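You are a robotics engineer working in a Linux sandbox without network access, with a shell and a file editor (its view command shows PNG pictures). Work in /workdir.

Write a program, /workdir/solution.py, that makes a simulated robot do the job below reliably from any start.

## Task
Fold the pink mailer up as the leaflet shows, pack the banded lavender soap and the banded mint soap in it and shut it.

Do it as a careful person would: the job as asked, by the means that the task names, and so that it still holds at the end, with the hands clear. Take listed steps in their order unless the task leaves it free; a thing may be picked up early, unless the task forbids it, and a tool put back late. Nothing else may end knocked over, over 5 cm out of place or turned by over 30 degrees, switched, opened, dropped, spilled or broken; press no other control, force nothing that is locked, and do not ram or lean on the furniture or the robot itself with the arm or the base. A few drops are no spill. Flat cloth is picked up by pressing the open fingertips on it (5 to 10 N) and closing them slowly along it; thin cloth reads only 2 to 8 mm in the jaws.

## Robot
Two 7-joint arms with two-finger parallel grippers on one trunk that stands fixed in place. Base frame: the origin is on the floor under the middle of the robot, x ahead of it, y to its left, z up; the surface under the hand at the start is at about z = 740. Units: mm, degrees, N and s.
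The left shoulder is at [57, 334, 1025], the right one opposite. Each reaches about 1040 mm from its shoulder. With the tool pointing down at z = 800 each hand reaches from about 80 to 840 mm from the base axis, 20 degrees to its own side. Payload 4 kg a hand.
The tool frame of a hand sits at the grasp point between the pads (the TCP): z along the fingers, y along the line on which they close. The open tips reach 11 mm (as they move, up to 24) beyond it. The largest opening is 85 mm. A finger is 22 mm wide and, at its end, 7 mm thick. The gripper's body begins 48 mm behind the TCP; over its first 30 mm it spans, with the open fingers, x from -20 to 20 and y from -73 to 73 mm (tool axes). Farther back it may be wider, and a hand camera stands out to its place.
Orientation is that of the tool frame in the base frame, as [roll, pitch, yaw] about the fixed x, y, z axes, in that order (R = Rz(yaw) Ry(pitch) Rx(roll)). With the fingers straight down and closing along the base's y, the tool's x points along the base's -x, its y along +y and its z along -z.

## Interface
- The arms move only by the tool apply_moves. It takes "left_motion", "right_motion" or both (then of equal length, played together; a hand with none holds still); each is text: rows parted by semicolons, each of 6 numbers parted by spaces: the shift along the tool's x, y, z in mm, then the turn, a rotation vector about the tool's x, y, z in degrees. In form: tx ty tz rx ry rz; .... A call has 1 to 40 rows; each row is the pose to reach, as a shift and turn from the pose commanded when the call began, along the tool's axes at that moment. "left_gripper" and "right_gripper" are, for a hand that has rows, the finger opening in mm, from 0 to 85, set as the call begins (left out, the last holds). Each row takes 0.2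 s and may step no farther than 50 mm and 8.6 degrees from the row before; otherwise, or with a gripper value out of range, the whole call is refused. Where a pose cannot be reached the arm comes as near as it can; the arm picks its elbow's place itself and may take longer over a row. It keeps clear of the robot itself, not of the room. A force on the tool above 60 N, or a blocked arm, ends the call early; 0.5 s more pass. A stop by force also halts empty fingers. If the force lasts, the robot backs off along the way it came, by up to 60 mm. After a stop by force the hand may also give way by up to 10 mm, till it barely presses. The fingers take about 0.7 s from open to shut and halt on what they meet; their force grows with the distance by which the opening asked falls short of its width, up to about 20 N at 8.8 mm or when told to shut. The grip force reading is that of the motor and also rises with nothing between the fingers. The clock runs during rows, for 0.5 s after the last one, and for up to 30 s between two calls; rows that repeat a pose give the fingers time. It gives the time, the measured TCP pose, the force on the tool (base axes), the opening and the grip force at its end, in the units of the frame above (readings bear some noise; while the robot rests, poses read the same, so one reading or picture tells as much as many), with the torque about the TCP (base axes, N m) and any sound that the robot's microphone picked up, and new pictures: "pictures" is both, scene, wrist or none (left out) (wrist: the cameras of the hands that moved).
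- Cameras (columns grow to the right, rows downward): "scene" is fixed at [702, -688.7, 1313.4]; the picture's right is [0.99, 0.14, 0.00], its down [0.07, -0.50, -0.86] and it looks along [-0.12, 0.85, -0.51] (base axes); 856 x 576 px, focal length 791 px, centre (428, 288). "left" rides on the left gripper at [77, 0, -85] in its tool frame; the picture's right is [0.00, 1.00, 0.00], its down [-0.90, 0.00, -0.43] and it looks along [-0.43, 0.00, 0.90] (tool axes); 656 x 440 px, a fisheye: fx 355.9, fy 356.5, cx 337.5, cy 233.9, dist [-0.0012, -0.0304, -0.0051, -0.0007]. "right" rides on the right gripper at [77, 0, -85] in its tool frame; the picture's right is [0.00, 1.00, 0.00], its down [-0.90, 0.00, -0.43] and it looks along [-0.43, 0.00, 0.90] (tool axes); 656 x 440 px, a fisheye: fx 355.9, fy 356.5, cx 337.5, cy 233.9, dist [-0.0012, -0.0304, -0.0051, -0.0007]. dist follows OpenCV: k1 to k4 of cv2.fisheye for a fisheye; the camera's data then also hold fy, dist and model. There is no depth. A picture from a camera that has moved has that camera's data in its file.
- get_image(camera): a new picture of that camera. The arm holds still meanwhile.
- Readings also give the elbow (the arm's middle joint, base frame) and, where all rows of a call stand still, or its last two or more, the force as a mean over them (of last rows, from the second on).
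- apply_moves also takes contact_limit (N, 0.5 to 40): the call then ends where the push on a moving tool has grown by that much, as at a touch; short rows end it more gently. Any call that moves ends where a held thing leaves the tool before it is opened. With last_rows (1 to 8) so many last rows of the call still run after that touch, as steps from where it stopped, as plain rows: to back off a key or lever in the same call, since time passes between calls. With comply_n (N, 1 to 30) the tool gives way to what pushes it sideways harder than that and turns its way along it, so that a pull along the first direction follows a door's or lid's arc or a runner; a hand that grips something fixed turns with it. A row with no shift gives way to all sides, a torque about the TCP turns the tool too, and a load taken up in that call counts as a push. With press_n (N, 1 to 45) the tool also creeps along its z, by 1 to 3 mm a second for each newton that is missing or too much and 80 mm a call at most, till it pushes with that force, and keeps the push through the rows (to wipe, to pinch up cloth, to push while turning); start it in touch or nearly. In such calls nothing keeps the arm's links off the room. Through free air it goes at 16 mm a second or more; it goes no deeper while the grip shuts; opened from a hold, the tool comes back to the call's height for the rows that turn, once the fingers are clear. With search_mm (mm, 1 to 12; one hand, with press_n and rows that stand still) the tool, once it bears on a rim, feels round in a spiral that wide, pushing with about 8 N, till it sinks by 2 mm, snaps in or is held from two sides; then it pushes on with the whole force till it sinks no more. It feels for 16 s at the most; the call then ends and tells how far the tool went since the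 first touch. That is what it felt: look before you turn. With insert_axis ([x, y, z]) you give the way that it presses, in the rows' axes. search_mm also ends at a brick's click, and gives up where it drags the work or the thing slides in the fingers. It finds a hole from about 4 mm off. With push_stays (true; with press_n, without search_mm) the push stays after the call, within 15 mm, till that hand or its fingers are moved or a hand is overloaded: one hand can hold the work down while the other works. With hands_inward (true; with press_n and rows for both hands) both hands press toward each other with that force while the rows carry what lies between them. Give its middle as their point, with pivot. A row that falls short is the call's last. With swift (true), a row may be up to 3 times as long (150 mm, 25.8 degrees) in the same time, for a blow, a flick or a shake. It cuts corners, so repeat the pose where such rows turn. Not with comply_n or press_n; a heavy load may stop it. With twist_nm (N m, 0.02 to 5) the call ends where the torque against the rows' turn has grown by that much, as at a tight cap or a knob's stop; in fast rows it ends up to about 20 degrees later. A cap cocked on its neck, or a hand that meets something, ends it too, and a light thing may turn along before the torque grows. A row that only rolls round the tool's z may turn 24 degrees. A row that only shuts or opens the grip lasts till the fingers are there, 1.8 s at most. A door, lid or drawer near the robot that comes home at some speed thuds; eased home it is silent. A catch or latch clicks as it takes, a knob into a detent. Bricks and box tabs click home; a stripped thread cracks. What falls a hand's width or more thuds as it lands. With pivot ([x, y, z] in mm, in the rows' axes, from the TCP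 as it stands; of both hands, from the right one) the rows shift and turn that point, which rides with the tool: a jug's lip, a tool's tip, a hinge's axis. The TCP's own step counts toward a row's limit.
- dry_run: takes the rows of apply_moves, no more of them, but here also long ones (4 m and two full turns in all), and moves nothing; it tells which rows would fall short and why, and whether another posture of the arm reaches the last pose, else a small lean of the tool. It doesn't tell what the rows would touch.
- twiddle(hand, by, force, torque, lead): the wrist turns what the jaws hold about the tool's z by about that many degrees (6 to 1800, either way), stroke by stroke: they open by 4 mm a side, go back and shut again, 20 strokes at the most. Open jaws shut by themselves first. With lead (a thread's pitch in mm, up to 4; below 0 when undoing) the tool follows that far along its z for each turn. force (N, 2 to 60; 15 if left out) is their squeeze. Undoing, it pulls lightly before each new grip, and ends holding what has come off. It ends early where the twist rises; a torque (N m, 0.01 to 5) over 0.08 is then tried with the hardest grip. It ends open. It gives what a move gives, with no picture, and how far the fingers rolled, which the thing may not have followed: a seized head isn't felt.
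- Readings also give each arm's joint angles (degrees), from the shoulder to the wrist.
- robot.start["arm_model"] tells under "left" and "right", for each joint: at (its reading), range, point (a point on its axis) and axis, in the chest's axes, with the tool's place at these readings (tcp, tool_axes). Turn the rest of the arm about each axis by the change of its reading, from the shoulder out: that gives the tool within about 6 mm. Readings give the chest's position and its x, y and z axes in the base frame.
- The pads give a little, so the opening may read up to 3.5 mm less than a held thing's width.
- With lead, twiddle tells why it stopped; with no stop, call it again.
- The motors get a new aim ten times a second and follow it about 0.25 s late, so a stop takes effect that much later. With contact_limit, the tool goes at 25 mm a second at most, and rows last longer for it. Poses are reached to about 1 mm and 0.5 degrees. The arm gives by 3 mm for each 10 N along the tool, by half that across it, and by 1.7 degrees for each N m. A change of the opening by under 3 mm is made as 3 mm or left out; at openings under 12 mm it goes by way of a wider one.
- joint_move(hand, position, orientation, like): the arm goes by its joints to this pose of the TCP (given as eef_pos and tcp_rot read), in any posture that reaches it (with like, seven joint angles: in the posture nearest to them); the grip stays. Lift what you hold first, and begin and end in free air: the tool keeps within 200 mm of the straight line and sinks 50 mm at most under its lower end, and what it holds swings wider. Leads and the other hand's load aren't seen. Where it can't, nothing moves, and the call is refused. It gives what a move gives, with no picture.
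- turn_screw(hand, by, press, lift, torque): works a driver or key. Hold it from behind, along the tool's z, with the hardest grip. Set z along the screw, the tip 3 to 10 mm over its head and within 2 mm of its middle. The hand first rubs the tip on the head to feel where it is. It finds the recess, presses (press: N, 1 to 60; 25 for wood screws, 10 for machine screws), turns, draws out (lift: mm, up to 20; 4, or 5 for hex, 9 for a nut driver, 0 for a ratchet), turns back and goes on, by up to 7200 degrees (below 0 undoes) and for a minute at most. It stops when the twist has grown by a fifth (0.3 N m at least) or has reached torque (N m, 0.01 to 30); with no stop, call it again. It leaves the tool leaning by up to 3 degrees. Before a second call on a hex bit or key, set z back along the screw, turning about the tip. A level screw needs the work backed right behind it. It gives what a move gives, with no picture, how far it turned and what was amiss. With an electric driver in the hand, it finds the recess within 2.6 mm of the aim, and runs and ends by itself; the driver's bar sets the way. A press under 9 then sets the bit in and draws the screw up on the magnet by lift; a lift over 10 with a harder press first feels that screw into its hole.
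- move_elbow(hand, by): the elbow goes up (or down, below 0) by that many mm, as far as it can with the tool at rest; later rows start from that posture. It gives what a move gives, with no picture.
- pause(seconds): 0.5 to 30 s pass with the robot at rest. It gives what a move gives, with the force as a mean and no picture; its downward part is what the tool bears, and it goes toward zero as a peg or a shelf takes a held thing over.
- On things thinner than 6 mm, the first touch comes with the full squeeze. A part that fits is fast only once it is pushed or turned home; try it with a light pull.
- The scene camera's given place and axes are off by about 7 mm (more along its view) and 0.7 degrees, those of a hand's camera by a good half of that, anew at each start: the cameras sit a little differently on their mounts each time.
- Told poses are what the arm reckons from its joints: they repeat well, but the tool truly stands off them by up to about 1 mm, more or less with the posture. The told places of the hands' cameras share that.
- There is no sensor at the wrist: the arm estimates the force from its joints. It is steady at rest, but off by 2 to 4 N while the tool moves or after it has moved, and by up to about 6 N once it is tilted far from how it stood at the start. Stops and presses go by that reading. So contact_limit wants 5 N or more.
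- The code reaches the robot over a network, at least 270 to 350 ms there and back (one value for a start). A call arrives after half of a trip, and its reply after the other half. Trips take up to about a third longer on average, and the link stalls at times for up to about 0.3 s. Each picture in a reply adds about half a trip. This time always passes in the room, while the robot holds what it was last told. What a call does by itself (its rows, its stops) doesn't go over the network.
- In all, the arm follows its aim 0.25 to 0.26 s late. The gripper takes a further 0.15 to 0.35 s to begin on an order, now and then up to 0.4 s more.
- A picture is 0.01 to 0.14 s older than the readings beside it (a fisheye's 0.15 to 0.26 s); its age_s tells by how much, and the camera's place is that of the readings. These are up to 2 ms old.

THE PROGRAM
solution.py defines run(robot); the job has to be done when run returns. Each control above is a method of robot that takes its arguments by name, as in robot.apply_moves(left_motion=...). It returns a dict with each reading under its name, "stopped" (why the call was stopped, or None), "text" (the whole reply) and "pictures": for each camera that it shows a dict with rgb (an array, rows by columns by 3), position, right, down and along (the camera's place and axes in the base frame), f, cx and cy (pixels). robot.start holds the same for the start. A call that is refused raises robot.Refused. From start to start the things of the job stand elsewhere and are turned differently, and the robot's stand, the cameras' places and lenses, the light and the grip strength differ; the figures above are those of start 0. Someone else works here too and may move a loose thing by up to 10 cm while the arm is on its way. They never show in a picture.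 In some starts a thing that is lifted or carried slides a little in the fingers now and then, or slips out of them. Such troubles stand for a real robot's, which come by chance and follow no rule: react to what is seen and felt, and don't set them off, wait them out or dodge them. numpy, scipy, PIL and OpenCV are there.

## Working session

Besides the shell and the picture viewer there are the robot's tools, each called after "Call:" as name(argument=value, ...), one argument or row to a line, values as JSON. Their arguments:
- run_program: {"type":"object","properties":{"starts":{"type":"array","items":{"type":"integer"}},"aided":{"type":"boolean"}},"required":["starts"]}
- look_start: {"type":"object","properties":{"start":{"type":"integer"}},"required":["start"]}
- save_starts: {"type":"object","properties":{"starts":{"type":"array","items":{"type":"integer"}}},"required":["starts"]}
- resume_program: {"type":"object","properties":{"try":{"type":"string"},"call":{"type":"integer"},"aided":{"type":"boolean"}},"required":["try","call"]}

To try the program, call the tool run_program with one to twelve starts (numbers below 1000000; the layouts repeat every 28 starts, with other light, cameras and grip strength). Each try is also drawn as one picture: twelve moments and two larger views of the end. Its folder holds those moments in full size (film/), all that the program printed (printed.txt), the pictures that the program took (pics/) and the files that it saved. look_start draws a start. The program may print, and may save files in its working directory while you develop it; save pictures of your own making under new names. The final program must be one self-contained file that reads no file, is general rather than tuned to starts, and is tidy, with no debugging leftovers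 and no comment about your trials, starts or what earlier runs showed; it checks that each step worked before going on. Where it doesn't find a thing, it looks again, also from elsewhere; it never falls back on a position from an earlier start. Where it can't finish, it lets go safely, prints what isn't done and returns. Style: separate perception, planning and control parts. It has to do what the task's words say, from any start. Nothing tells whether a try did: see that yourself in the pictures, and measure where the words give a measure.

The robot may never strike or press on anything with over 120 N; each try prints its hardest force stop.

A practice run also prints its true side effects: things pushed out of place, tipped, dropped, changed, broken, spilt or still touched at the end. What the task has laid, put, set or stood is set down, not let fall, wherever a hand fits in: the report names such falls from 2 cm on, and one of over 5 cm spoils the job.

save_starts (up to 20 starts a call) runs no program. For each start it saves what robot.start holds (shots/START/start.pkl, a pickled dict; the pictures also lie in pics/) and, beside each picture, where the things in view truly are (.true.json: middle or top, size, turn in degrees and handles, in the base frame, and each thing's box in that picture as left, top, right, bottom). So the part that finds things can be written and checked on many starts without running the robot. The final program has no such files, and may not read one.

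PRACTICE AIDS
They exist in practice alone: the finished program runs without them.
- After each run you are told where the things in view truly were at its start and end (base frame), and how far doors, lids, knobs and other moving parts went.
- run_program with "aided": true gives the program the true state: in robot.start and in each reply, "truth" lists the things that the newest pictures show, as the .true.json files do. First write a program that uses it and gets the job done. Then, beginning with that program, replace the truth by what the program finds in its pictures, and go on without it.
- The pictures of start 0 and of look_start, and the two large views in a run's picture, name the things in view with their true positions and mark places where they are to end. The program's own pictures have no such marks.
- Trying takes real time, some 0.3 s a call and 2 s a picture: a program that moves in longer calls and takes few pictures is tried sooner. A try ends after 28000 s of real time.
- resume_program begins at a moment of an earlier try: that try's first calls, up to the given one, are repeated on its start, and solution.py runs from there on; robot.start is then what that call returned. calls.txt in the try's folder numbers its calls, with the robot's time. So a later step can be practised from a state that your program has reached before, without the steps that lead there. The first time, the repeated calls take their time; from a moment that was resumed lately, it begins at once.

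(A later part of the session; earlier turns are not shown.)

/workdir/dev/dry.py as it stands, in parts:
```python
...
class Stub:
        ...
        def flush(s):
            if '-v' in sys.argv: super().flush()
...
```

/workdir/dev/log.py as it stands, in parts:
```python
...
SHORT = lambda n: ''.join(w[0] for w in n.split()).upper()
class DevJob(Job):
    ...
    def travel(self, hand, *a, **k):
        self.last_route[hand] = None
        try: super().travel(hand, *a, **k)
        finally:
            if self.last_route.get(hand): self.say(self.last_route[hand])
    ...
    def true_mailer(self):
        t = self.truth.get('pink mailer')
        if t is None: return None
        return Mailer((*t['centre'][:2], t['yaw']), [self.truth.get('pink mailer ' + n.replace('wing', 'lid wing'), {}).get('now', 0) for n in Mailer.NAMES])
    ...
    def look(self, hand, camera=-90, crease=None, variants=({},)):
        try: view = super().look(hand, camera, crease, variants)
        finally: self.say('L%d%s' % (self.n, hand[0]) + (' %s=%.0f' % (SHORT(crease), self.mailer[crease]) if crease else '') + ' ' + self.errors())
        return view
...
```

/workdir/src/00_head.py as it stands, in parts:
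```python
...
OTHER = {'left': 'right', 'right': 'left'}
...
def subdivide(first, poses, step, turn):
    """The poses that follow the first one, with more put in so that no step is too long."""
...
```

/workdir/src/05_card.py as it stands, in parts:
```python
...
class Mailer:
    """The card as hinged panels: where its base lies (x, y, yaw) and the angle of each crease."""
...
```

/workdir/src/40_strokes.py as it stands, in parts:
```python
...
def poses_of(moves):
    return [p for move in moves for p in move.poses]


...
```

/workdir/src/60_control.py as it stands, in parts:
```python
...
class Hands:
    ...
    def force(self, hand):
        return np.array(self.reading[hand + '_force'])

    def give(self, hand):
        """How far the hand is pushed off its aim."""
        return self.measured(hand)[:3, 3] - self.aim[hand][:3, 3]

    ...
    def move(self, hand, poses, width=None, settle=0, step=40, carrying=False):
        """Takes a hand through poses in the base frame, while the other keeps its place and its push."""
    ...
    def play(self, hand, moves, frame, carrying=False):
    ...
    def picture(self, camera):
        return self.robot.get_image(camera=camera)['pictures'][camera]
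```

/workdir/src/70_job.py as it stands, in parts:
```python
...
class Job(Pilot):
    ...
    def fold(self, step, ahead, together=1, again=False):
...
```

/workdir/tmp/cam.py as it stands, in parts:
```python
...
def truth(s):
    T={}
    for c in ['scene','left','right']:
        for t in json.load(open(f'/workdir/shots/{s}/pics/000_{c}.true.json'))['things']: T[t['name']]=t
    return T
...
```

```bash
cd /workdir && cat tmp/x10.py; echo ----; cat tmp/x13.py; echo ----; cat mk; cat src/57_sites.py
```

```text
def experiment(J):
    H=J.hands; step=J.recipe.walls[2]
    hand=OTHER[J.grasp.hand]; grasp=J.grasp; o=grasp.hand
    stroke=[s for g,s in step.ways if g is grasp][0]
    for i in range(4):
        J.take(grasp); J.look(hand); J.flush()
        def rep():
            t=J.true_mailer(); a=dict(zip(map(SHORT,Mailer.NAMES),t.angles)); h=196*sin(a['BW'])+131*sin(a['L'])+26*sin(a['TF']); F=J.mailer.frame
            return 'h%.1f yaw%.0f g%s F%s'%(h,t.place[2],F[:3,:3].T@H.give(hand),(F[:3,:3].T@H.reading[hand+'_force']).round())
        F=J.mailer.frame; J.travel(hand,[F@p for p in poses_of(stroke.moves)]); out=[]
        for m in stroke.moves[:4]:
            H.play(hand,[m],F); out.append(rep())
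        print('|'.join(out[1:]),H.force(o),flush=True)
        H.move(hand,[F@shifted(stroke.moves[3].poses[-1],45*SIDE[hand],0,5),F@stroke.moves[0].poses[0]@pose((-30,0,-30))])
        J.rest(hand)
        J.look(hand)
----
def experiment(J):
    H=J.hands; step=J.recipe.walls[9]; grasp,stroke=step.ways[0]; hand=stroke.hand
    J.look(hand); J.flush(); F=J.mailer.frame
    J.travel(hand,[F@p for p in poses_of(stroke.moves)])
    for i,m in enumerate(stroke.moves):
        try: H.play(hand,[m],F)
        except Trouble as t: print(t)
        if i>=6:
            H.picture(hand); H.picture('scene'); H.call('pause',seconds=0.5)
            J.say('F%s Fo%s'%((F[:3,:3].T@H.force(hand)).round(),(F[:3,:3].T@H.force(OTHER[hand])).round())); show(J,'m%d'%i,'FW BW LOW LWT LIW LFE LBE',hand)
----
#!/usr/bin/env python
"""mk [state.pkl] [experiment.py]"""
import sys,glob,zlib,base64
s=''.join(open(f).read() for f in sorted(glob.glob('/workdir/src/*.py'))+['/workdir/dev/log.py'])
for a in sys.argv[1:]: s+='\nSTATE=%r\n'%base64.b64encode(zlib.compress(open(a,'rb').read())).decode() if a.endswith('.pkl') else '\n'+open(a).read()
open('/workdir/solution.py','w').write(s)


class Sites:
    """Finds places on the table at which both arms can do some steps, and ways to slide the mailer there."""

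    GOOD, FAIR = 14.0, 8.0
    GRID = np.stack(np.meshgrid(np.arange(340, 661, 20), np.arange(-600, 601, 30), np.arange(-140, -29, 10)), -1).reshape(-1, 3)
    BASE = np.array([(x * HALF_WIDTH, y * HALF_DEPTH, 0) for x in (-1, 1) for y in (-1, 1)])

    def __init__(self, planner):
        self.planner, self.room = planner, planner.room
        self.known = {}
        self.soap_cost = 2  # of a soap that has to be moved out of the way; grows when there is no room for it

    def support(self, points, places):
        return self.room.lookup(self.room.to_edge, placed(places, points)).min(-1)

    def around(self, mailer, places):
        """Room between the mailer's panels and the things on the table."""
        points = placed(places, mailer.locate(EDGE_PANELS[::4], EDGE_POINTS[::4])) + (0, 0, TABLE_Z)
        return self.room.lookup(self.room.space, points).min(-1)

    def judge(self, way, places):
        """For each place, the score of a way to fold and the joints along its stroke."""
        (grasp, stroke), planner = way, self.planner
        frames, each = np.array([on_table(*place) for place in places])[:, None], np.arange(len(places))
        limits, others = np.inf, None
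        if grasp:
            courses, scores = planner.work_scores(grasp.hand, frames @ grasp.path)
            balls = planner.arms[grasp.hand].balls(courses[:, :, -1])
            apart = np.linalg.norm(balls - planner.arms[stroke.hand].shoulder, axis=-1).mean(-1)
            best = (np.minimum(scores, self.GOOD) + apart / 30).argmax(1)
            limits, others = np.minimum(scores[each, best], self.support(grasp.feet, places)), balls[each, best, None, None]
        courses, scores = planner.work_scores(stroke.hand, frames @ stroke.path, others=others, hands_too=False)
        return np.minimum(limits, scores.max(1)), courses[each, scores.argmax(1)]

    def way_scores(self, way, places, soaps):
        known = self.known.setdefault(way, {})
        new = [place for place in map(tuple, places) if place not in known]
        if new:
            known.update(zip(new, self.judge(way, new)[0]))
        return np.array([known[place] for place in map(tuple, places)]), soaps_met(soaps, spread_over(places, low_parts(way)))

    def passing(self, way, place):
        """The balls of the arm that folds, along its stroke."""
        return self.planner.arms[way[1].hand].balls(self.judge(way, [place])[1][0])

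    def best_way(self, step, mailer, soaps, grasp):
        """The best way to do a step where the mailer is, keeping to the present grasp if there is little in it."""
        def merit(way):
            (score,), (met,) = self.way_scores(way, [mailer.place], soaps)
            return min(score, self.GOOD + 4) - 2 * self.soap_cost * met.sum() + 3 * (way[0] is grasp)

        return max(step.ways, key=merit)

    def slide(self, mailer, goal, soaps):
        """A way to the goal that keeps the mailer on the table and off the things on it, and the soaps that it meets."""
        middle = mailer.locate(EDGE_PANELS, EDGE_POINTS).mean(0, keepdims=True)
        ends = placed([mailer.place, goal], middle)[:, 0, :2]
        turn = wrap(goal[2] - mailer.place[2])
        share = np.linspace(0, 1, 4 + int(max(abs(turn) / 8, np.linalg.norm(ends[1] - ends[0]) / 20)))
        bulges = [(0, 0)] + [(size * cos(a), size * sin(a)) for size in (40, 90) for a in range(0, 360, 45)]
        paths, costs = [], []
        for total in [turn] + [turn - 360 * np.sign(turn)] * int(abs(turn) > 120):
            for timing in (share, np.clip(2 * share - 1, 0, 1), np.clip(2 * share, 0, 1)):
                for bulge in bulges:
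                    line = ends[0] + np.outer(share, ends[1] - ends[0]) + np.outer(sin(180 * share), bulge)
                    yaws = mailer.place[2] + total * timing
                    paths.append(np.c_[placed(np.c_[line, yaws], -middle)[:, 0, :2], yaws])
                    costs.append(np.linalg.norm(bulge) / 100 + 0.3 * (timing is not share) + abs(total) / 200)
        paths = np.array(paths)
        places, shape = paths.reshape(-1, 3), paths.shape[:2]
        around, under = self.around(mailer, places).reshape(shape), self.support(self.BASE, places).reshape(shape)
        free = (around.min(1) >= min(30, around[0, 0])) & (under.min(1) >= min(0, under[0, 0] - 10))
        met = soaps_met(soaps, spread_over(places, lying_parts(mailer)), margin=4).reshape(*shape, -1)[:, 1:].any(1)
        best = np.where(free, np.array(costs) + 2 * self.soap_cost * met.sum(1), np.inf).argmin()
        return (paths[best], met[best]) if free[best] else (None, None)

    def step_scores(self, steps, places, soaps, floors):
        """The worst of the steps' scores for each place, and the soaps met; places are given up under their floors."""
        scores, met = np.full(len(places), self.GOOD), np.zeros((len(places), len(soaps)), bool)
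        for step in steps:
            alive = np.flatnonzero(scores > floors)
            if not len(alive):
                break
            way_scores, way_met = map(np.array, zip(*(self.way_scores(way, places[alive], soaps) for way in step.ways)))
            best = (np.minimum(way_scores, self.GOOD) - self.soap_cost * way_met.sum(-1)).argmax(0), np.arange(len(alive))
            scores[alive] = np.minimum(scores[alive], way_scores[best])
            met[alive] |= way_met[best]
        return scores, met

    def choose(self, mailer, steps, soaps, least):
        """The way to the best place for some steps, which is a single place if it is best to stay, or None."""
        places = np.vstack([mailer.place, self.GRID[self.support(self.BASE, self.GRID) > -10]])
        change = places - mailer.place
        costs = 2.5 + np.linalg.norm(change[:, :2], axis=1) / 100 + abs(wrap(change[:, 2])) / 60
        around = self.around(mailer, places) - 20
        costs[0], around[0] = 0, np.inf
        limits = np.minimum(self.GOOD, np.minimum(self.support(self.BASE, places) / 2 + 6, around))
        order = np.array([i for i in np.argsort(costs - limits) if limits[i] > least], int)
        best, best_merit = None, -np.inf
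        for batch in np.split(order, np.arange(60, len(order), 60)):
            batch = batch[limits[batch] - costs[batch] > best_merit]
            scores, met = self.step_scores(steps, places[batch], soaps, np.maximum(least, best_merit + costs[batch]))
            merits = np.minimum(scores, limits[batch]) - costs[batch] - self.soap_cost * met.sum(1)
            merits[scores <= least] = -np.inf
            for i in np.argsort(-merits):
                if merits[i] <= best_merit:
                    break
                path, swept = self.slide(mailer, places[batch[i]], soaps) if batch[i] else (places[:1], met[i])
                merit = -np.inf if path is None else merits[i] - self.soap_cost * (swept & ~met[i]).sum()
                if merit > best_merit:
                    best, best_merit = path, merit
        return best

    def next_place(self, mailer, steps, soaps, together, enough):
        """Stays if the first few steps score enough here; else gives the way to where as many as possible can be done."""
        here = mailer.place[None]
        score = self.step_scores(steps[:together], here, soaps, -np.inf)[0][0]
        if min(score, self.support(self.BASE, here)[0] / 2 + 8) > enough:
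            return here
        for count, least in [(n, self.FAIR) for n in range(len(steps), together - 1, -1)] + [(together, 4), (together, 0)]:
            path = self.choose(mailer, steps[:count], soaps, least)
            if path is not None:
                return path if distance_between(path[-1], mailer.place) > 15 else here
        return here

    def grasp_to_slide(self, grasps, path):
        """The grasp that takes the mailer farthest along a way, and that part of the way."""
        for share in (1, 0.7, 0.4):
            part = path[:max(2, round(share * len(path)))]
            frames = np.array([on_table(*place) for place in part])

            def merit(grasp):
                poses = np.concatenate([frames[0] @ grasp.path, frames @ grasp.grip, frames[-1] @ grasp.path[::-1]])
                return min(self.planner.work_scores(grasp.hand, poses[None])[1].max(), self.support(grasp.feet, part).min())

            merits = np.minimum([merit(grasp) for grasp in grasps], self.GOOD + 6) - np.arange(len(grasps)) / len(grasps)
            if merits.max() > 8:
                break
        return grasps[merits.argmax()], part

    def soap_score(self, hand, poses, mailer):
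        path = key_poses([raised(poses[0], 20)] + poses)
        return min(self.GOOD, self.planner.work_scores(hand, path[None], box=keep_out(mailer))[1].max())

    def pick(self, soap, grips, mailer, halves=()):
        """The best hand, grip and frame to take a soap by, with its score and, of some halves of the box, the one to lay it in."""
        choices = []
        for hand in HANDS:
            for rank, grip in enumerate(grips):
                laid = {half: grip.in_box(half, mailer.frame) for half in halves}
                limits = {half: self.planner.work_scores(hand, np.array([[raised(p, 200), raised(p, 100), p]]))[1].max()
                          for half, p in laid.items()} or {None: self.GOOD}
                half = max(limits, key=lambda half: min(limits[half], self.GOOD) + (half != hand))
                for turn in (0, 180):
                    frame = grip.frame(soap, turn)
                    score = min(limits[half], self.soap_score(hand, [frame @ p for p in poses_of(grip.hover + grip.take)], mailer))
                    choices.append((score - rank * 0.8, Pick(hand, grip, turn, half, score)))
        return max(choices, key=lambda choice: choice[0])[1]

    def spot_aside(self, pick, soap, mailer, balls, other_soaps, next_grips):
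        """A frame in which a soap can be set down out of the way of some balls, and taken up again, or None."""
        shoulder = self.planner.arms[pick.hand].shoulder[:2]
        spots = np.stack(np.meshgrid(np.arange(200, 800, 20.0), np.arange(-1000, 1000, 20.0)), -1).reshape(-1, 2)
        reach = np.linalg.norm(spots - shoulder, axis=1)
        room = np.minimum(self.room.lookup(self.room.to_edge, spots) + 15, self.room.lookup(self.room.to_things, spots))
        spots, room, reach = (a[(reach > 300) & (reach < 720) & (room > 50)] for a in (spots, room, reach))
        balls = np.vstack([balls] + [(x, y, 0, 55) for x, y, _ in other_soaps])
        gaps = np.array([(np.linalg.norm(balls[:, :2] - spot, axis=1) - balls[:, 3]).min() for spot in spots])
        costs = (np.linalg.norm(spots - soap[:2], axis=1) / 4 + np.maximum(reach, 620) / 2
                 - np.minimum(gaps, 130) - 2 * np.minimum(room, 80))
        poses = poses_of(pick.grip.hover + pick.grip.take)
        for least in (self.FAIR, 3):
            for i in [i for i in np.argsort(costs) if gaps[i] > 55][:60]:
                for turn in (0, 45, -45):
                    frame = on_table(*spots[i], bearing(spots[i] - shoulder) - 90 + turn)
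                    if (self.soap_score(pick.hand, [frame @ p for p in poses], mailer) > least
                            and self.pick(pick.grip.soap_place(frame), next_grips, mailer).score > least + 3):
                        return frame
        self.soap_cost += 6
        return None


@dataclass
class Pick:
    hand: str
    grip: SoapGrip
    turn: float
    half: str
    score: float
    name: str = None


def first_stage(path):
    """As much of a way as the flat blank follows pressed fingertips, which creep on it, before it needs a new look."""
    change = path - path[0]
    near = (np.linalg.norm(change[:, :2], axis=1) < 190) & (abs(change[:, 2]) < 62)
    return path[:max(2, np.argmin(np.r_[near, False]))]


def with_wobble(path, point):
    """Adds small circles where a way mostly turns about the pressed point: only a sliding blank turns along."""
    travel = np.linalg.norm(np.diff(placed(path, point[None])[:, 0], axis=0), axis=1)
    result = [path[0]]
    for first, last, length in zip(path, path[1:], travel):
        radius = 5 * (length < 1.5 * abs(last[2] - first[2]))
        for share in np.linspace(0, 1, 6)[1:] if radius else [1]:
            result.append(first + (last - first) * share + radius * np.array([cos(360 * share) - 1, sin(360 * share), 0]))
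    return np.array(result)


def low_parts(way):
    return np.vstack([stroke.low for stroke in way if stroke])


def lying_parts(mailer):
    """Points (as balls) of the panels that are low enough to push a soap."""
    points = mailer.locate(EDGE_PANELS[::2], EDGE_POINTS[::2])
    return np.pad(points[points[:, 2] < 25], ((0, 0), (0, 1)))


def spread_over(places, balls):
    """Balls of the mailer's frame for each of some places."""
    return np.dstack([placed(places, balls[:, :3]), np.tile(balls[:, 3], (len(places), 1))])


def soaps_met(soaps, balls, margin=8):
    """For each set of balls, which of the soaps it comes near."""
    met = np.zeros((len(balls), len(soaps)), bool)
    half = np.array([SOAP[1], SOAP[0], 2 * SOAP[2]]) / 2
    for i, (x, y, yaw) in enumerate(soaps if balls.size else ()):
        met[:, i] = box_clearance(balls[..., :3], balls[..., 3], pose((x, y, 0), rot('z', yaw)), -half, half) < margin
    return met
```

```bash
cd /workdir && cat > tmp/x15.py <<'EOF'
def experiment(J):
    H=J.hands; step=J.recipe.walls[2]
    def perform(stroke,*a,**k):
        if isinstance(stroke,Grasp): return old(stroke,*a,**k)
        hand=stroke.hand; o=OTHER[hand]; F=J.mailer.frame; J.flush()
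        def rep(tag):
            t=J.true_mailer(); a=dict(zip(map(SHORT,Mailer.NAMES),t.angles)); R=F[:3,:3].T
            print(tag,'BW%.1f L%.1f TF%.1f z%.1f'%(a['BW'],a['L'],a['TF'],J.truth['pink mailer']['centre'][2]),'g',R@H.give(hand),'F',(R@H.force(hand)).round(),'go',R@H.give(o),'Fo',(R@H.force(o)).round(),*J.line,flush=True); J.line=[]
        J.travel(hand,[F@p for p in poses_of(stroke.moves)])
        for m in stroke.moves[:3]: H.play(hand,[m],F); rep('m')
        for p in subdivide(stroke.moves[2].poses[-1],stroke.moves[3].poses,40,8):
            try: H.move(hand,[F@p])
            except Trouble as t: print(t)
            rep('u')
        H.picture('scene'); H.picture(o)
        for p in stroke.moves[4].poses[:7]:
            H.move(hand,[F@p],0); rep('b')
        raise SystemError
    old=J.perform; J.perform=perform
    J.look('left')
    J.fold(step,J.recipe.walls[2:]+J.recipe.lid)
EOF
./mk runs/071_start323/state_054.pkl tmp/x15.py
```

```text
(no output)
```

Call:
resume_program(
  try="071_start323",
  call=54,
  aided=true,
)

```text
start 323: the program ran to its end; ended at 277 s after 53 calls; force stops 1, the hardest at 60 N; side effects: mailer is still touched; picture: runs/072_start323/film.png
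truly, at the start (base frame, mm): pink mailer middle [572.0, 7.0, 741.0], turned -47.0 degrees; banded lavender soap middle [512.0, 309.0, 749.0], turned 172.0 degrees; pink mailer inside top [575.0, 10.0, 743.0], turned -47.0 degrees; banded mint soap middle [837.0, 33.0, 749.0], turned -72.0 degrees; pink mailer front wall middle [508.0, -51.0, 741.0], turned to 0.0 degrees (shut 90.0, open 0.0); pink mailer left inner wall middle [442.0, 148.0, 741.0], turned to 0.0 degrees (shut 90.0, open 0.0); pink mailer left front ear middle [435.0, 29.0, 741.0], turned to -0.0 degrees (shut 90.0, open 0.0); pink mailer left wall top middle [465.0, 122.0, 741.0], turned to 0.0 degrees (shut 90.0, open 0.0); pink mailer right front ear middle [583.0, -131.0, 741.0], turned to -0.0 degrees (shut 90.0, open 0.0); pink mailer left back ear middle [561.0, 145.0, 741.0], turned to 0.0 degrees (shut 90.0, open 0.0); pink mailer left lid wing middle [629.0, 197.0, 741.0], turned to 0.0 degrees (shut 90.0, open 0.0); pink mailer left outer wall middle [490.0, 96.0, 741.0], turned to -0.0 degrees (shut 90.0, open 0.0); pink mailer right outer wall middle [654.0, -82.0, 741.0], turned to -0.0 degrees (shut 90.0, open 0.0); pink mailer right wall top middle [678.0, -108.0, 741.0], turned to 0.0 degrees (shut 90.0, open 0.0); pink mailer back wall middle [635.0, 66.0, 741.0], turned to -0.0 degrees (shut 90.0, open 0.0); pink mailer right inner wall middle [702.0, -134.0, 741.0], turned to 0.0 degrees (shut 90.0, open 0.0)
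truly, at the end (base frame, mm): pink mailer middle [522.0, -30.0, 741.0], turned -98.0 degrees; banded lavender soap middle [512.0, 309.0, 749.0], turned 172.0 degrees; pink mailer inside top [526.0, -31.0, 743.0], turned -98.0 degrees; banded mint soap middle [841.0, 34.0, 749.0], turned -75.0 degrees; pink mailer front wall middle [464.0, -22.0, 773.0], turned to 80.9 degrees (shut 90.0, open 0.0); pink mailer back wall middle [608.0, -42.0, 742.0], turned to 0.0 degrees (shut 90.0, open 0.0); pink mailer left outer wall middle [539.0, 90.0, 742.0], turned to 0.2 degrees (shut 90.0, open 0.0); pink mailer left front ear middle [477.0, 86.0, 772.0], turned to -5.8 degrees (shut 90.0, open 0.0); pink mailer right outer wall middle [505.0, -150.0, 742.0], turned to 0.4 degrees (shut 90.0, open 0.0); pink mailer right front ear middle [446.0, -129.0, 772.0], turned to -5.8 degrees (shut 90.0, open 0.0); pink mailer left back ear middle [622.0, 65.0, 742.0], turned to 1.2 degrees (shut 90.0, open 0.0); pink mailer right back ear middle [591.0, -150.0, 742.0], turned to 0.4 degrees (shut 90.0, open 0.0); pink mailer left wall top middle [545.0, 125.0, 742.0], turned to -0.0 degrees (shut 90.0, open 0.0); pink mailer right wall top middle [499.0, -185.0, 742.0], turned to -0.2 degrees (shut 90.0, open 0.0); pink mailer lid middle [692.0, -55.0, 742.0], turned to -0.0 degrees (shut 90.0, open 0.0); pink mailer left inner wall middle [550.0, 160.0, 742.0], turned to -0.0 degrees (shut 90.0, open 0.0)
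truly, parts that move: pink mailer front wall turns from 90 (shut) to 0 (open) degrees: 0 at the start, 0 to 143.4 on the way, 80.9 at the end; pink mailer left inner wall turns from 90 (shut) to 0 (open) degrees: 0 at the start, 0 to 0 on the way, -0 at the end; pink mailer left front ear turns from 90 (shut) to 0 (open) degrees: -0 at the start, -18.8 to -0 on the way, -5.8 at the end; pink mailer left wall top turns from 90 (shut) to 0 (open) degrees: 0 at the start, -0.1 to 0 on the way, -0 at the end; pink mailer right front ear turns from 90 (shut) to 0 (open) degrees: -0 at the start, -18.8 to -0 on the way, -5.8 at the end; pink mailer left back ear turns from 90 (shut) to 0 (open) degrees: 0 at the start, 0 to 1.4 on the way, 1.2 at the end; pink mailer left lid wing turns from 90 (shut) to 0 (open) degrees: 0 at the start, 0 to 0.2 on the way, 0.2 at the end; pink mailer left outer wall turns from 90 (shut) to 0 (open) degrees: -0 at the start, -0 to 0.4 on the way, 0.2 at the end
41.0 g [4.6 0.8 0.5] F [ 6. -3.  4.] go [ 4.   7.3 28.9] Fo [-2. -4. 42.]
m BW0.8 L0.8 TF0.2 z741.0 g [ 5.1  1.2 -0.3] F [5. 1. 0.] go [ 3.9  7.4 28.9] Fo [-2. -3. 42.]
u BW1.6 L0.8 TF0.2 z741.0 g [ 5.   0.8 -0.5] F [ 6. -1. -1.] go [ 3.8  7.4 28.9] Fo [-2. -3. 42.]
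u BW2.4 L1.2 TF0.2 z741.0 g [ 5.6  0.9 -0.5] F [ 6. -1. -1.] go [ 3.8  7.5 28.9] Fo [-2. -2. 41.]
u BW3.0 L1.8 TF0.2 z741.0 g [5.3 1.1 0.2] F [ 6. -1.  0.] go [ 3.6  7.7 28.9] Fo [-3. -3. 43.]
u BW3.6 L2.1 TF0.2 z741.0 g [4.2 1.1 0.7] F [4. 1. 0.] go [ 3.4  7.8 28.9] Fo [-2. -3. 42.]
u BW3.9 L2.7 TF0.2 z741.0 g [4.  1.1 0.7] F [ 5. -1.  1.] go [ 3.1  8.  28.9] Fo [-2. -3. 42.]
stopped in row 1 (left hand): the force on the tool passed its limit at 60 N (the readings are from after the stop); the commanded pose is now the measured one
u BW0.0 L-0.0 TF0.2 z741.0 g [0. 0. 0.] F [ 1. -1. -0.] go [0. 0. 0.] Fo [-1. -0.  1.] STOP[96] stopped in row 1 (left hand): the force on the tool passed its limit a
u BW0.0 L-0.0 TF0.2 z741.0 g [-1.6 -0.6  0.1] F [-0.  1.  2.] go [-0.1 -0.  -0.1] Fo [-1. -0.  2.]
u BW0.0 L-0.0 TF0.2 z741.0 g [-1.4 -0.9 -0.4] F [-0.  1.  1.] go [-0.1 -0.  -0.1] Fo [-1. -0.  2.]
b BW0.0 L-0.0 TF0.2 z741.0 g [-1.5 -1.2  0.6] F [-0. -0.  1.] go [-0.1 -0.  -0.1] Fo [-1. -0.  2.]
b BW0.0 L-0.0 TF0.2 z741.0 g [-1.4 -1.2 -0.3] F [-0. -0. -0.] go [-0.2 -0.  -0.1] Fo [-1. -0.  2.]
b BW0.0 L-0.0 TF0.2 z741.0 g [-1.5 -1.4 -0.2] F [ 1. -2. -0.] go [-0.2 -0.1 -0.1] Fo [-1. -0.  2.]
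b BW0.0 L-0.0 TF0.2 z741.0 g [-0.9 -1.   0. ] F [1. 0. 0.] go [-0.3 -0.2 -0.1] Fo [-1. -0.  2.]
b BW0.0 L-0.0 TF0.2 z741.0 g [-0.6 -0.6  0.1] F [-1. -0.  1.] go [-0.4 -0.3 -0.1] Fo [-1. -0.  2.]
b BW0.0 L-0.0 TF0.2 z741.0 g [-1.  -1.4  0.1] F [-1. -0.  0.] go [-0.3 -0.4 -0.1] Fo [-1. -0.  2.]
b BW0.0 L-0.0 TF0.2 z741.0 g [-0.7 -1.6 -0.5] F [0. 0. 2.] go [-0.3 -0.4 -0.1] Fo [-1. -0.  1.]
Traceback (most recent call last):
  File "solution.py", line 2210, in run
    try: experiment(job) if 'experiment' in globals() else job.run()
         ~~~~~~~~~~^^^^^
  File "solution.py", line 2257, in experiment
    J.fold(step,J.recipe.walls[2:]+J.recipe.lid)
    ~~~~~~^^^^^^^^^^^^^^^^^^^^^^^^^^^^^^^^^^^^^^
  File "solution.py", line 1969, in fold
    self.perform(stroke)
    ~~~~~~~~~~~~^^^^^^^^
  File "solution.py", line 2254, in perform
    raise SystemError
SystemError

FW81 BW0 L-0 TF0 LOW0 LWT-0 LIW-0 LFE-6 LBE1 LW0 ROW0 RWT-0 RIW0 RFE-6 RBE0 RW0
calls 107 sim 277 real 352 {'apply_moves': [40, 101], 'joint_move': [3, 28]}
```

```bash
cd /workdir && head -12 runs/072_start323/printed.txt | cut -c1-400; ls runs/072_start323/pics | tail -5; cat src/30_arm.py src/50_route.py
```

```text
L60l e(-0.1 0.6 0.4) G61l L70r e(0.8 0.7 0.3) FW82/90 slidel [576.   9. -47.]>[ 520.  -30. -100.] L75r e(0.2 0.4 0.1) G77l H[-6  7 25]>[-3  1 42]/29x3 L86r e(0.3 0.6 0.1)
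m BW0.0 L-0.0 TF0.0 z741.0 g [ 0.4 -0.   0.6] F [ 0. -0. -0.] go [ 4.   7.3 28.9] Fo [-2. -4. 42.]
m BW0.0 L-0.0 TF-0.0 z741.0 g [4.6 0.8 0.5] F [ 6. -3.  4.] go [ 4.   7.3 28.9] Fo [-2. -4. 42.]
m BW0.8 L0.8 TF0.2 z741.0 g [ 5.1  1.2 -0.3] F [5. 1. 0.] go [ 3.9  7.4 28.9] Fo [-2. -3. 42.]
u BW1.6 L0.8 TF0.2 z741.0 g [ 5.   0.8 -0.5] F [ 6. -1. -1.] go [ 3.8  7.4 28.9] Fo [-2. -3. 42.]
u BW2.4 L1.2 TF0.2 z741.0 g [ 5.6  0.9 -0.5] F [ 6. -1. -1.] go [ 3.8  7.5 28.9] Fo [-2. -2. 41.]
u BW3.0 L1.8 TF0.2 z741.0 g [5.3 1.1 0.2] F [ 6. -1.  0.] go [ 3.6  7.7 28.9] Fo [-3. -3. 43.]
u BW3.6 L2.1 TF0.2 z741.0 g [4.2 1.1 0.7] F [4. 1. 0.] go [ 3.4  7.8 28.9] Fo [-2. -3. 42.]
u BW3.9 L2.7 TF0.2 z741.0 g [4.  1.1 0.7] F [ 5. -1.  1.] go [ 3.1  8.  28.9] Fo [-2. -3. 42.]
stopped in row 1 (left hand): the force on the tool passed its limit at 60 N (the readings are from after the stop); the commanded pose is now the measured one
u BW0.0 L-0.0 TF0.2 z741.0 g [0. 0. 0.] F [ 1. -1. -0.] go [0. 0. 0.] Fo [-1. -0.  1.] STOP[96] stopped in row 1 (left hand): the force on the tool passed its limit a
u BW0.0 L-0.0 TF0.2 z741.0 g [-1.6 -0.6  0.1] F [-0.  1.  2.] go [-0.1 -0.  -0.1] Fo [-1. -0.  2.]
111_scene.png
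125_scene.json
125_scene.png
126_left.json
126_left.png

# ======================================================================================== planning

# Balls that cover the hand with its camera and plug: x, y, z in the tool's frame, and radius.
HAND_BALLS = np.array([(0, 22, -5, 28), (0, -22, -5, 28), (0, 35, -60, 32), (0, -35, -60, 32), (0, 0, -110, 42),
                       (0, 0, -160, 46), (82, 0, -100, 26), (56, 25, -154, 32), (56, -25, -154, 32),
                       (-44, 0, -106, 22), (0, 0, -210, 46)], float)
# Balls along the arm: between which two joints, how far along, and radius.
ARM_BALLS = ((5, 6, 0.5, 46), (5, 6, 0, 52), (3, 5, 0.8, 48), (3, 5, 0.6, 48), (3, 5, 0.4, 48), (3, 5, 0.2, 50),
             (3, 5, 0, 60), (1, 3, 0.8, 52), (1, 3, 0.6, 52), (1, 3, 0.4, 52))
RADII = np.r_[HAND_BALLS[:, 3], [ball[3] for ball in ARM_BALLS]]


class Arm:
    """Kinematics of one arm. Every method takes many postures at once."""

    LEVER = 300.0  # mm that count as much as one radian

    def __init__(self, start, hand):
        model = start['arm_model'][hand]
        chest = pose(start['chest position'], np.array(start['chest axes']).T)
        self.reading = np.array(model['at'])
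        low, high = np.array(model['range']).T
        # The elbow is kept bent, and the wrist is never turned over: it takes a wide swing to turn it back.
        self.low = np.maximum(low, (-180, -180, -180, 15, -150, -55, -180))
        self.high = np.minimum(high, (180, 180, 180, 180, 150, 180, 180))
        self.points = apply(chest, model['point'])
        self.axes = np.array(model['axis']) @ chest[:3, :3].T
        self.axes /= np.linalg.norm(self.axes, axis=1, keepdims=True)
        self.cross = np.cross(np.eye(3), self.axes[:, None])
        self.tool = chest @ pose(model['tcp'], from_rotvec(to_rotvec(np.array(model['tool_axes']).T)))
        straight, points, axes = self.forward(np.zeros((1, 7)))
        self.senses = np.sign(axes[0].sum(1))
        self.straight_tool = straight[0, :3, :3]
        self.shoulder = np.r_[points[0, 0, :2], points[0, 1, 2]]
        self.upper, self.fore, self.hand = np.diff(np.r_[points[0, [1, 3, 5], 2], straight[0, 2, 3]])

    def forward(self, joints):
        """Tool poses, joint points and joint axes."""
        count = len(joints)
        change = np.radians(joints - self.reading)[..., None, None]
        turns = np.eye(3) + np.sin(change) * self.cross + (1 - np.cos(change)) * (self.cross @ self.cross)
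        rotation, point = np.tile(np.eye(3), (count, 1, 1)), np.tile(self.points[0], (count, 1))
        points, axes = np.empty((count, 7, 3)), np.empty((count, 7, 3))
        links = np.diff(np.vstack([self.points, self.tool[:3, 3]]), axis=0)
        for i in range(7):
            points[:, i], axes[:, i] = point, rotation @ self.axes[i]
            rotation = rotation @ turns[:, i]
            point = point + rotation @ links[i]
        tool = np.tile(np.eye(4), (count, 1, 1))
        tool[:, :3, :3], tool[:, :3, 3] = rotation @ self.tool[:3, :3], point
        return tool, points, axes

    def solve(self, joints, goals, rounds, keep_elbow=False):
        """Least joint motion to the goals. Gives the joints and by how much they fall short."""
        for i in range(rounds + 1):
            tool, points, axes = self.forward(joints)
            turn = np.cross(tool[:, :3, :3], goals[..., :3, :3], axis=-2).sum(-1) / 2
            error = np.hstack([goals[..., :3, 3] - tool[:, :3, 3], turn * self.LEVER])
            short = np.linalg.norm(error, axis=1)
            if i == rounds or short.max() < 0.5:
                return joints, short
            jacobian = np.concatenate([np.cross(axes, tool[:, None, :3, 3] - points), axes * self.LEVER], 2)
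            if keep_elbow:
                jacobian[:, 2] = 0
            normal = jacobian.transpose(0, 2, 1) @ jacobian + 100 * np.eye(6)
            change = np.degrees(jacobian @ np.linalg.solve(normal, error[..., None]))[..., 0]
            joints = joints + change / np.maximum(1, np.abs(change).max(1, keepdims=True) / 30)

    def postures(self, goals, rolls):
        """For each goal, the postures with the given rolls of the upper arm."""
        goals, roll = np.repeat(goals, len(rolls), axis=0), np.tile(rolls, len(goals))
        wrist = goals[:, :3, 3] - self.hand * goals[:, :3, 2] - self.shoulder
        span = np.linalg.norm(wrist, axis=1)
        elbow = (span ** 2 - self.upper ** 2 - self.fore ** 2) / (2 * self.upper * self.fore)
        elbow = np.degrees(np.arccos(np.clip(elbow, -0.9, 0.98)))
        x, y, z = self.fore * sin(elbow) * cos(roll), self.fore * sin(elbow) * sin(roll), self.upper + self.fore * cos(elbow)
        lift = np.degrees(np.arccos(np.clip(wrist[:, 2] / np.hypot(x, z), -1, 1)) - np.arctan2(x, z))
        swing = bearing(wrist) - np.degrees(np.arctan2(y, x * cos(lift) + z * sin(lift)))
        forearm = rot('ZYZ', np.c_[swing, lift, roll]) @ rot('y', elbow[:, None])
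        rest = forearm.transpose(0, 2, 1) @ goals[:, :3, :3] @ self.straight_tool.T
        tilt = np.degrees(np.arccos(np.clip(rest[:, 2, 2], -1, 1)))
        bend = np.where((rest[:, :1, 2] < 0) & (tilt[:, None] < 40), -1, 1)
        joints = np.c_[swing, lift, roll, elbow, bearing(rest[:, :, 2] * bend), tilt * bend[:, 0],
                       bearing(rest[:, 2] * bend * (-1, 1, 1))]
        return wrap(self.solve(joints * self.senses, goals, 4, keep_elbow=True)[0])

    def follow(self, joints, path):
        """Joints along paths (one per posture), as the robot moves them, and the worst shortfall."""
        course, worst = [], 0
        for i in range(path.shape[1]):
            joints, short = self.solve(joints, path[:, i], 3)
            course.append(joints)
            worst = np.maximum(worst, short)
        return np.stack(course, 1), worst

    def margin(self, joints):
        """Degrees left to the nearest joint limit, or to the wrist's singular posture."""
        limits = np.minimum(joints - self.low, self.high - joints)
        singular = np.hypot(joints[..., 5], 0.4 * wrap(joints[..., 4] - 90, 180))
        return np.minimum(limits.min(-1), singular - 4)

    def balls(self, joints):
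        """Middles of the balls that cover hand and arm."""
        tool, points, _ = self.forward(joints.reshape(-1, 7))
        hand = HAND_BALLS[:, :3] @ tool[:, :3, :3].transpose(0, 2, 1) + tool[:, None, :3, 3]
        arm = np.stack([points[:, a] * (1 - t) + points[:, b] * t for a, b, t, _ in ARM_BALLS], 1)
        return np.concatenate([hand, arm], 1).reshape(*joints.shape[:-1], -1, 3)


def key_poses(poses, step=60, turn=16):
    """A path thinned out or filled in to about even steps, for judging it."""
    kept = [poses[0]]
    for candidate in poses[1:-1]:
        change = inverse(kept[-1]) @ candidate
        if np.linalg.norm(change[:3, 3]) > step / 2 or np.linalg.norm(to_rotvec(change[:3, :3])) > turn / 2:
            kept.append(candidate)
    return np.array(kept[:1] + subdivide(kept[0], kept[1:] + poses[-1:], step, turn))


def keep_out(mailer):
    """The box around all that stands up from the mailer: its frame and two corners."""
    points = mailer.locate(EDGE_PANELS, EDGE_POINTS)
    points = np.vstack([points[points[:, 2] > 15], [(-HALF_WIDTH, -HALF_DEPTH, 0), (HALF_WIDTH, HALF_DEPTH, 0)]])
    return mailer.frame, points.min(0), points.max(0)


def box_clearance(balls, radii, frame, low, high):
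    local = apply(inverse(frame), balls)
    return (np.linalg.norm(np.maximum(0, np.maximum(low - local, local - high)), axis=-1) - radii).min(-1)


def trunk_clearance(balls):
    """Distance from the robot's mast and from the plate that its arms stand on."""
    mast = (np.linalg.norm(balls[..., :2], axis=-1) - RADII - 45).min(-1)
    count = len(HAND_BALLS) + 4
    return np.minimum(mast, box_clearance(balls[..., :count, :], RADII[:count], np.eye(4), (-130, -430, 0), (130, 430, 900)))


def arm_clearance(balls, others, hands_too=True):
    squares = (balls ** 2).sum(-1)[..., None] + (others ** 2).sum(-1)[..., None, :] - 2 * balls @ others.swapaxes(-1, -2)
    gaps = np.sqrt(abs(squares)) - (RADII[:, None] + RADII)
    if not hands_too:
        gaps[..., :len(HAND_BALLS), :len(HAND_BALLS)] = np.inf
    return gaps.min((-1, -2))


def lifted_clear(hand_pose, box, extra=0):
    for height in range(0, 300, 15):
        balls = apply(raised(hand_pose, height), HAND_BALLS[:, :3])
        if box_clearance(balls, HAND_BALLS[:, 3], *box) > 20 and (balls[:, 2] - HAND_BALLS[:, 3]).min() > TABLE_Z + 60:
            break
    return raised(hand_pose, height + extra)


@dataclass
class Trip:
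    """A hand that is to get from where it is to the first of some poses, in a posture that suits them all."""
    hand: str
    joints: np.ndarray
    now: np.ndarray
    poses: list
    mailer: Mailer
    others: np.ndarray          # balls of the other arm
    other_holds: bool           # the hands then work side by side
    passing: np.ndarray = None  # balls of the other arm on the way that it will take later

    @property
    def obstacles(self):
        return {'others': self.others, 'hands_too': not self.other_holds, 'passing': self.passing}


@dataclass
class Route:
    """Up from where the hand is, over by the joints, and down to where its work begins."""
    rise: np.ndarray
    swings: list  # of (pose, joints)
    score: float


class Planner:
    """Judges paths by the room that they leave to the joints and around the arm.

    A score is in degrees of joint travel; a clearance counts half a degree for each mm.
    """

    ROLLS = np.arange(-75.0, 76, 15)
    AMPLE = 22.0

    def __init__(self, start, room):
        self.arms = {hand: Arm(start, hand) for hand in HANDS}
        self.room = room

    def work_scores(self, hand, paths, **obstacles):
        """For each path and each roll of the upper arm, the joints along the path and their score."""
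        joints = self.arms[hand].postures(paths[:, 0], self.ROLLS)
        course, short = self.arms[hand].follow(joints, np.repeat(paths, len(self.ROLLS), axis=0))
        course = course.reshape(len(paths), len(self.ROLLS), -1, 7)
        return course, self.course_scores(hand, course, short.reshape(len(paths), -1), **obstacles)

    def course_scores(self, hand, course, short, others=None, hands_too=True, passing=None, box=None):
        arm = self.arms[hand]
        balls = arm.balls(course)
        clearance = np.minimum(trunk_clearance(balls), self.room.clearance(balls, RADII) + 10)
        if box:
            clearance = np.minimum(clearance, box_clearance(balls, RADII, *box) + 20)
        if others is not None:
            clearance = np.minimum(clearance, arm_clearance(balls, others, hands_too) + 10)
        if passing is not None:
            clearance = np.minimum(clearance, arm_clearance(balls[..., -1:, :, :], passing, False).min(-1)[..., None] + 20)
        return np.minimum(arm.margin(course), clearance / 2).min(-1) - 3 * np.maximum(0, short - 2)

    def suits(self, trip, joints, drop):
        """The score of a posture, with the hand above the first pose, for a trip's work."""
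        course, short = self.arms[trip.hand].follow(joints[None], key_poses([drop] + trip.poses)[None])
        return self.course_scores(trip.hand, course, short, **trip.obstacles)[0]

    def air_clearance(self, balls, others, box):
        """Least clearance on ways through free air; it counts a little more where an end of the way is tight."""
        clearance = np.minimum.reduce([trunk_clearance(balls), self.room.clearance(balls, RADII),
                                       arm_clearance(balls, others), box_clearance(balls, RADII, *box),
                                       (balls[..., 2] - RADII).min(-1) - TABLE_Z - 30])
        return clearance.min(-1) + np.clip(20 - np.minimum(clearance[..., 0], clearance[..., -1]), 0, 15)

    def swing_clearance(self, trip, first, last, box):
        """Least clearance on the straight ways in joint space from one posture to each of some others."""
        balls = self.arms[trip.hand].balls(first + (last - first)[:, None] * np.linspace(0, 1, 15)[:, None])
        # The robot takes another way where the tool would stray or sink too far.
        tips = balls[..., :2, :].mean(-2)
        chord = tips[:, :1] + (tips[:, -1:] - tips[:, :1]) * np.linspace(0, 1, 15)[:, None]
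        stray = np.linalg.norm(tips[:, :, None] - chord[:, None], axis=-1).min(-1).max(-1)
        sink = tips[:, [0, -1], 2].min(1) - tips[..., 2].min(1)
        return np.minimum(self.air_clearance(balls, trip.others, box), np.minimum(220 - stray, 75 - sink).clip(-5))

    def straight_way(self, trip):
        """Poses that lead up, straight over and to above the trip's first pose, if that leaves ample room."""
        arm, box = self.arms[trip.hand], keep_out(trip.mailer)
        for turns, more in ((0, 0), (1, 0), (0, 50), (1, 50)):
            rise, drop = lifted_clear(trip.now, box, more), lifted_clear(trip.poses[0], box, more)
            way, upward = [rise] + glide(rise, drop, turns), key_poses([trip.now, rise])
            (course,), (short,) = arm.follow(trip.joints[None], np.concatenate([upward, key_poses(way, 40)])[None])
            if (short < 2 and arm.margin(course).min() > 12
                    and self.air_clearance(arm.balls(course[len(upward):]), trip.others, box) > 24
                    and self.suits(trip, course[-1], drop) > self.AMPLE - 4):
                return way
        return None

    def route(self, trip):
        """The best way by the joints."""
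        arm, box, best = self.arms[trip.hand], keep_out(trip.mailer), None
        rest = self.resting_pose(trip.hand, trip.mailer.place)
        stops = arm.postures(rest[None], self.ROLLS[3:8:2])
        for rise_more, drop_more in ((0, 0), (60, 60), (120, 0), (0, 120), (140, 140)):
            rise, drop = lifted_clear(trip.now, box, rise_more), lifted_clear(trip.poses[0], box, drop_more)
            ((*_, risen),), (short,) = arm.follow(trip.joints[None], key_poses([trip.now, rise])[None])
            (courses,), (scores,) = self.work_scores(trip.hand, key_poses([drop] + trip.poses)[None], **trip.obstacles)
            strain = 3 * max(0, short - 2) + 2 * max(0, min(8, arm.margin(trip.joints)) - arm.margin(risen))
            goals, scores = courses[:, 0], np.minimum(scores, self.AMPLE) - strain - (rise_more + drop_more) / 100
            for stop, first_leg in [(None, np.inf)] + list(zip(stops, self.swing_clearance(trip, risen, stops, box))):
                origin = risen if stop is None else stop
                clearance = np.minimum(first_leg, self.swing_clearance(trip, origin, goals, box))
                total = scores - np.maximum(0, 30 - clearance) - np.abs(goals - origin).max(1) / 60 - 5 * (stop is not None)
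                i = total.argmax()
                if best is None or total[i] > best.score:
                    best = Route(rise, ([] if stop is None else [(rest, stop)]) + [(drop, goals[i])], total[i])
            if best.score > self.AMPLE - 6:
                break
        return best

    def resting_pose(self, hand, work):
        """High up, and turned outward from the work."""
        x, y, _ = self.arms[hand].shoulder
        away = np.clip(bearing(work[:2] - (x, y)) - 60 * SIDE[hand], -90, 90)
        return tool((x + 370 * cos(away), y + 370 * sin(away), TABLE_Z + 360), away)

    def look_pose(self, hand, target, camera, height, others=None):
        """Fingers pointing at a spot on the table from as nearly overhead as the arm allows."""
        toward = bearing(self.arms[hand].shoulder[:2] - target)
        leans, turns = np.reshape(np.meshgrid([0, 12, 24, 36, 48, 56], [0, -30, 30]), (2, -1))
        poses = np.array([backed(tool((*target, TABLE_Z), camera + turn, leaning(toward, lean)), height / cos(lean))
                          for lean, turn in zip(leans, turns)])
        scores = self.work_scores(hand, poses[:, None], others=others)[1].max(1)
        return poses[(np.minimum(scores, self.AMPLE) - leans / 4 - abs(turns) / 10).argmax()]
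```

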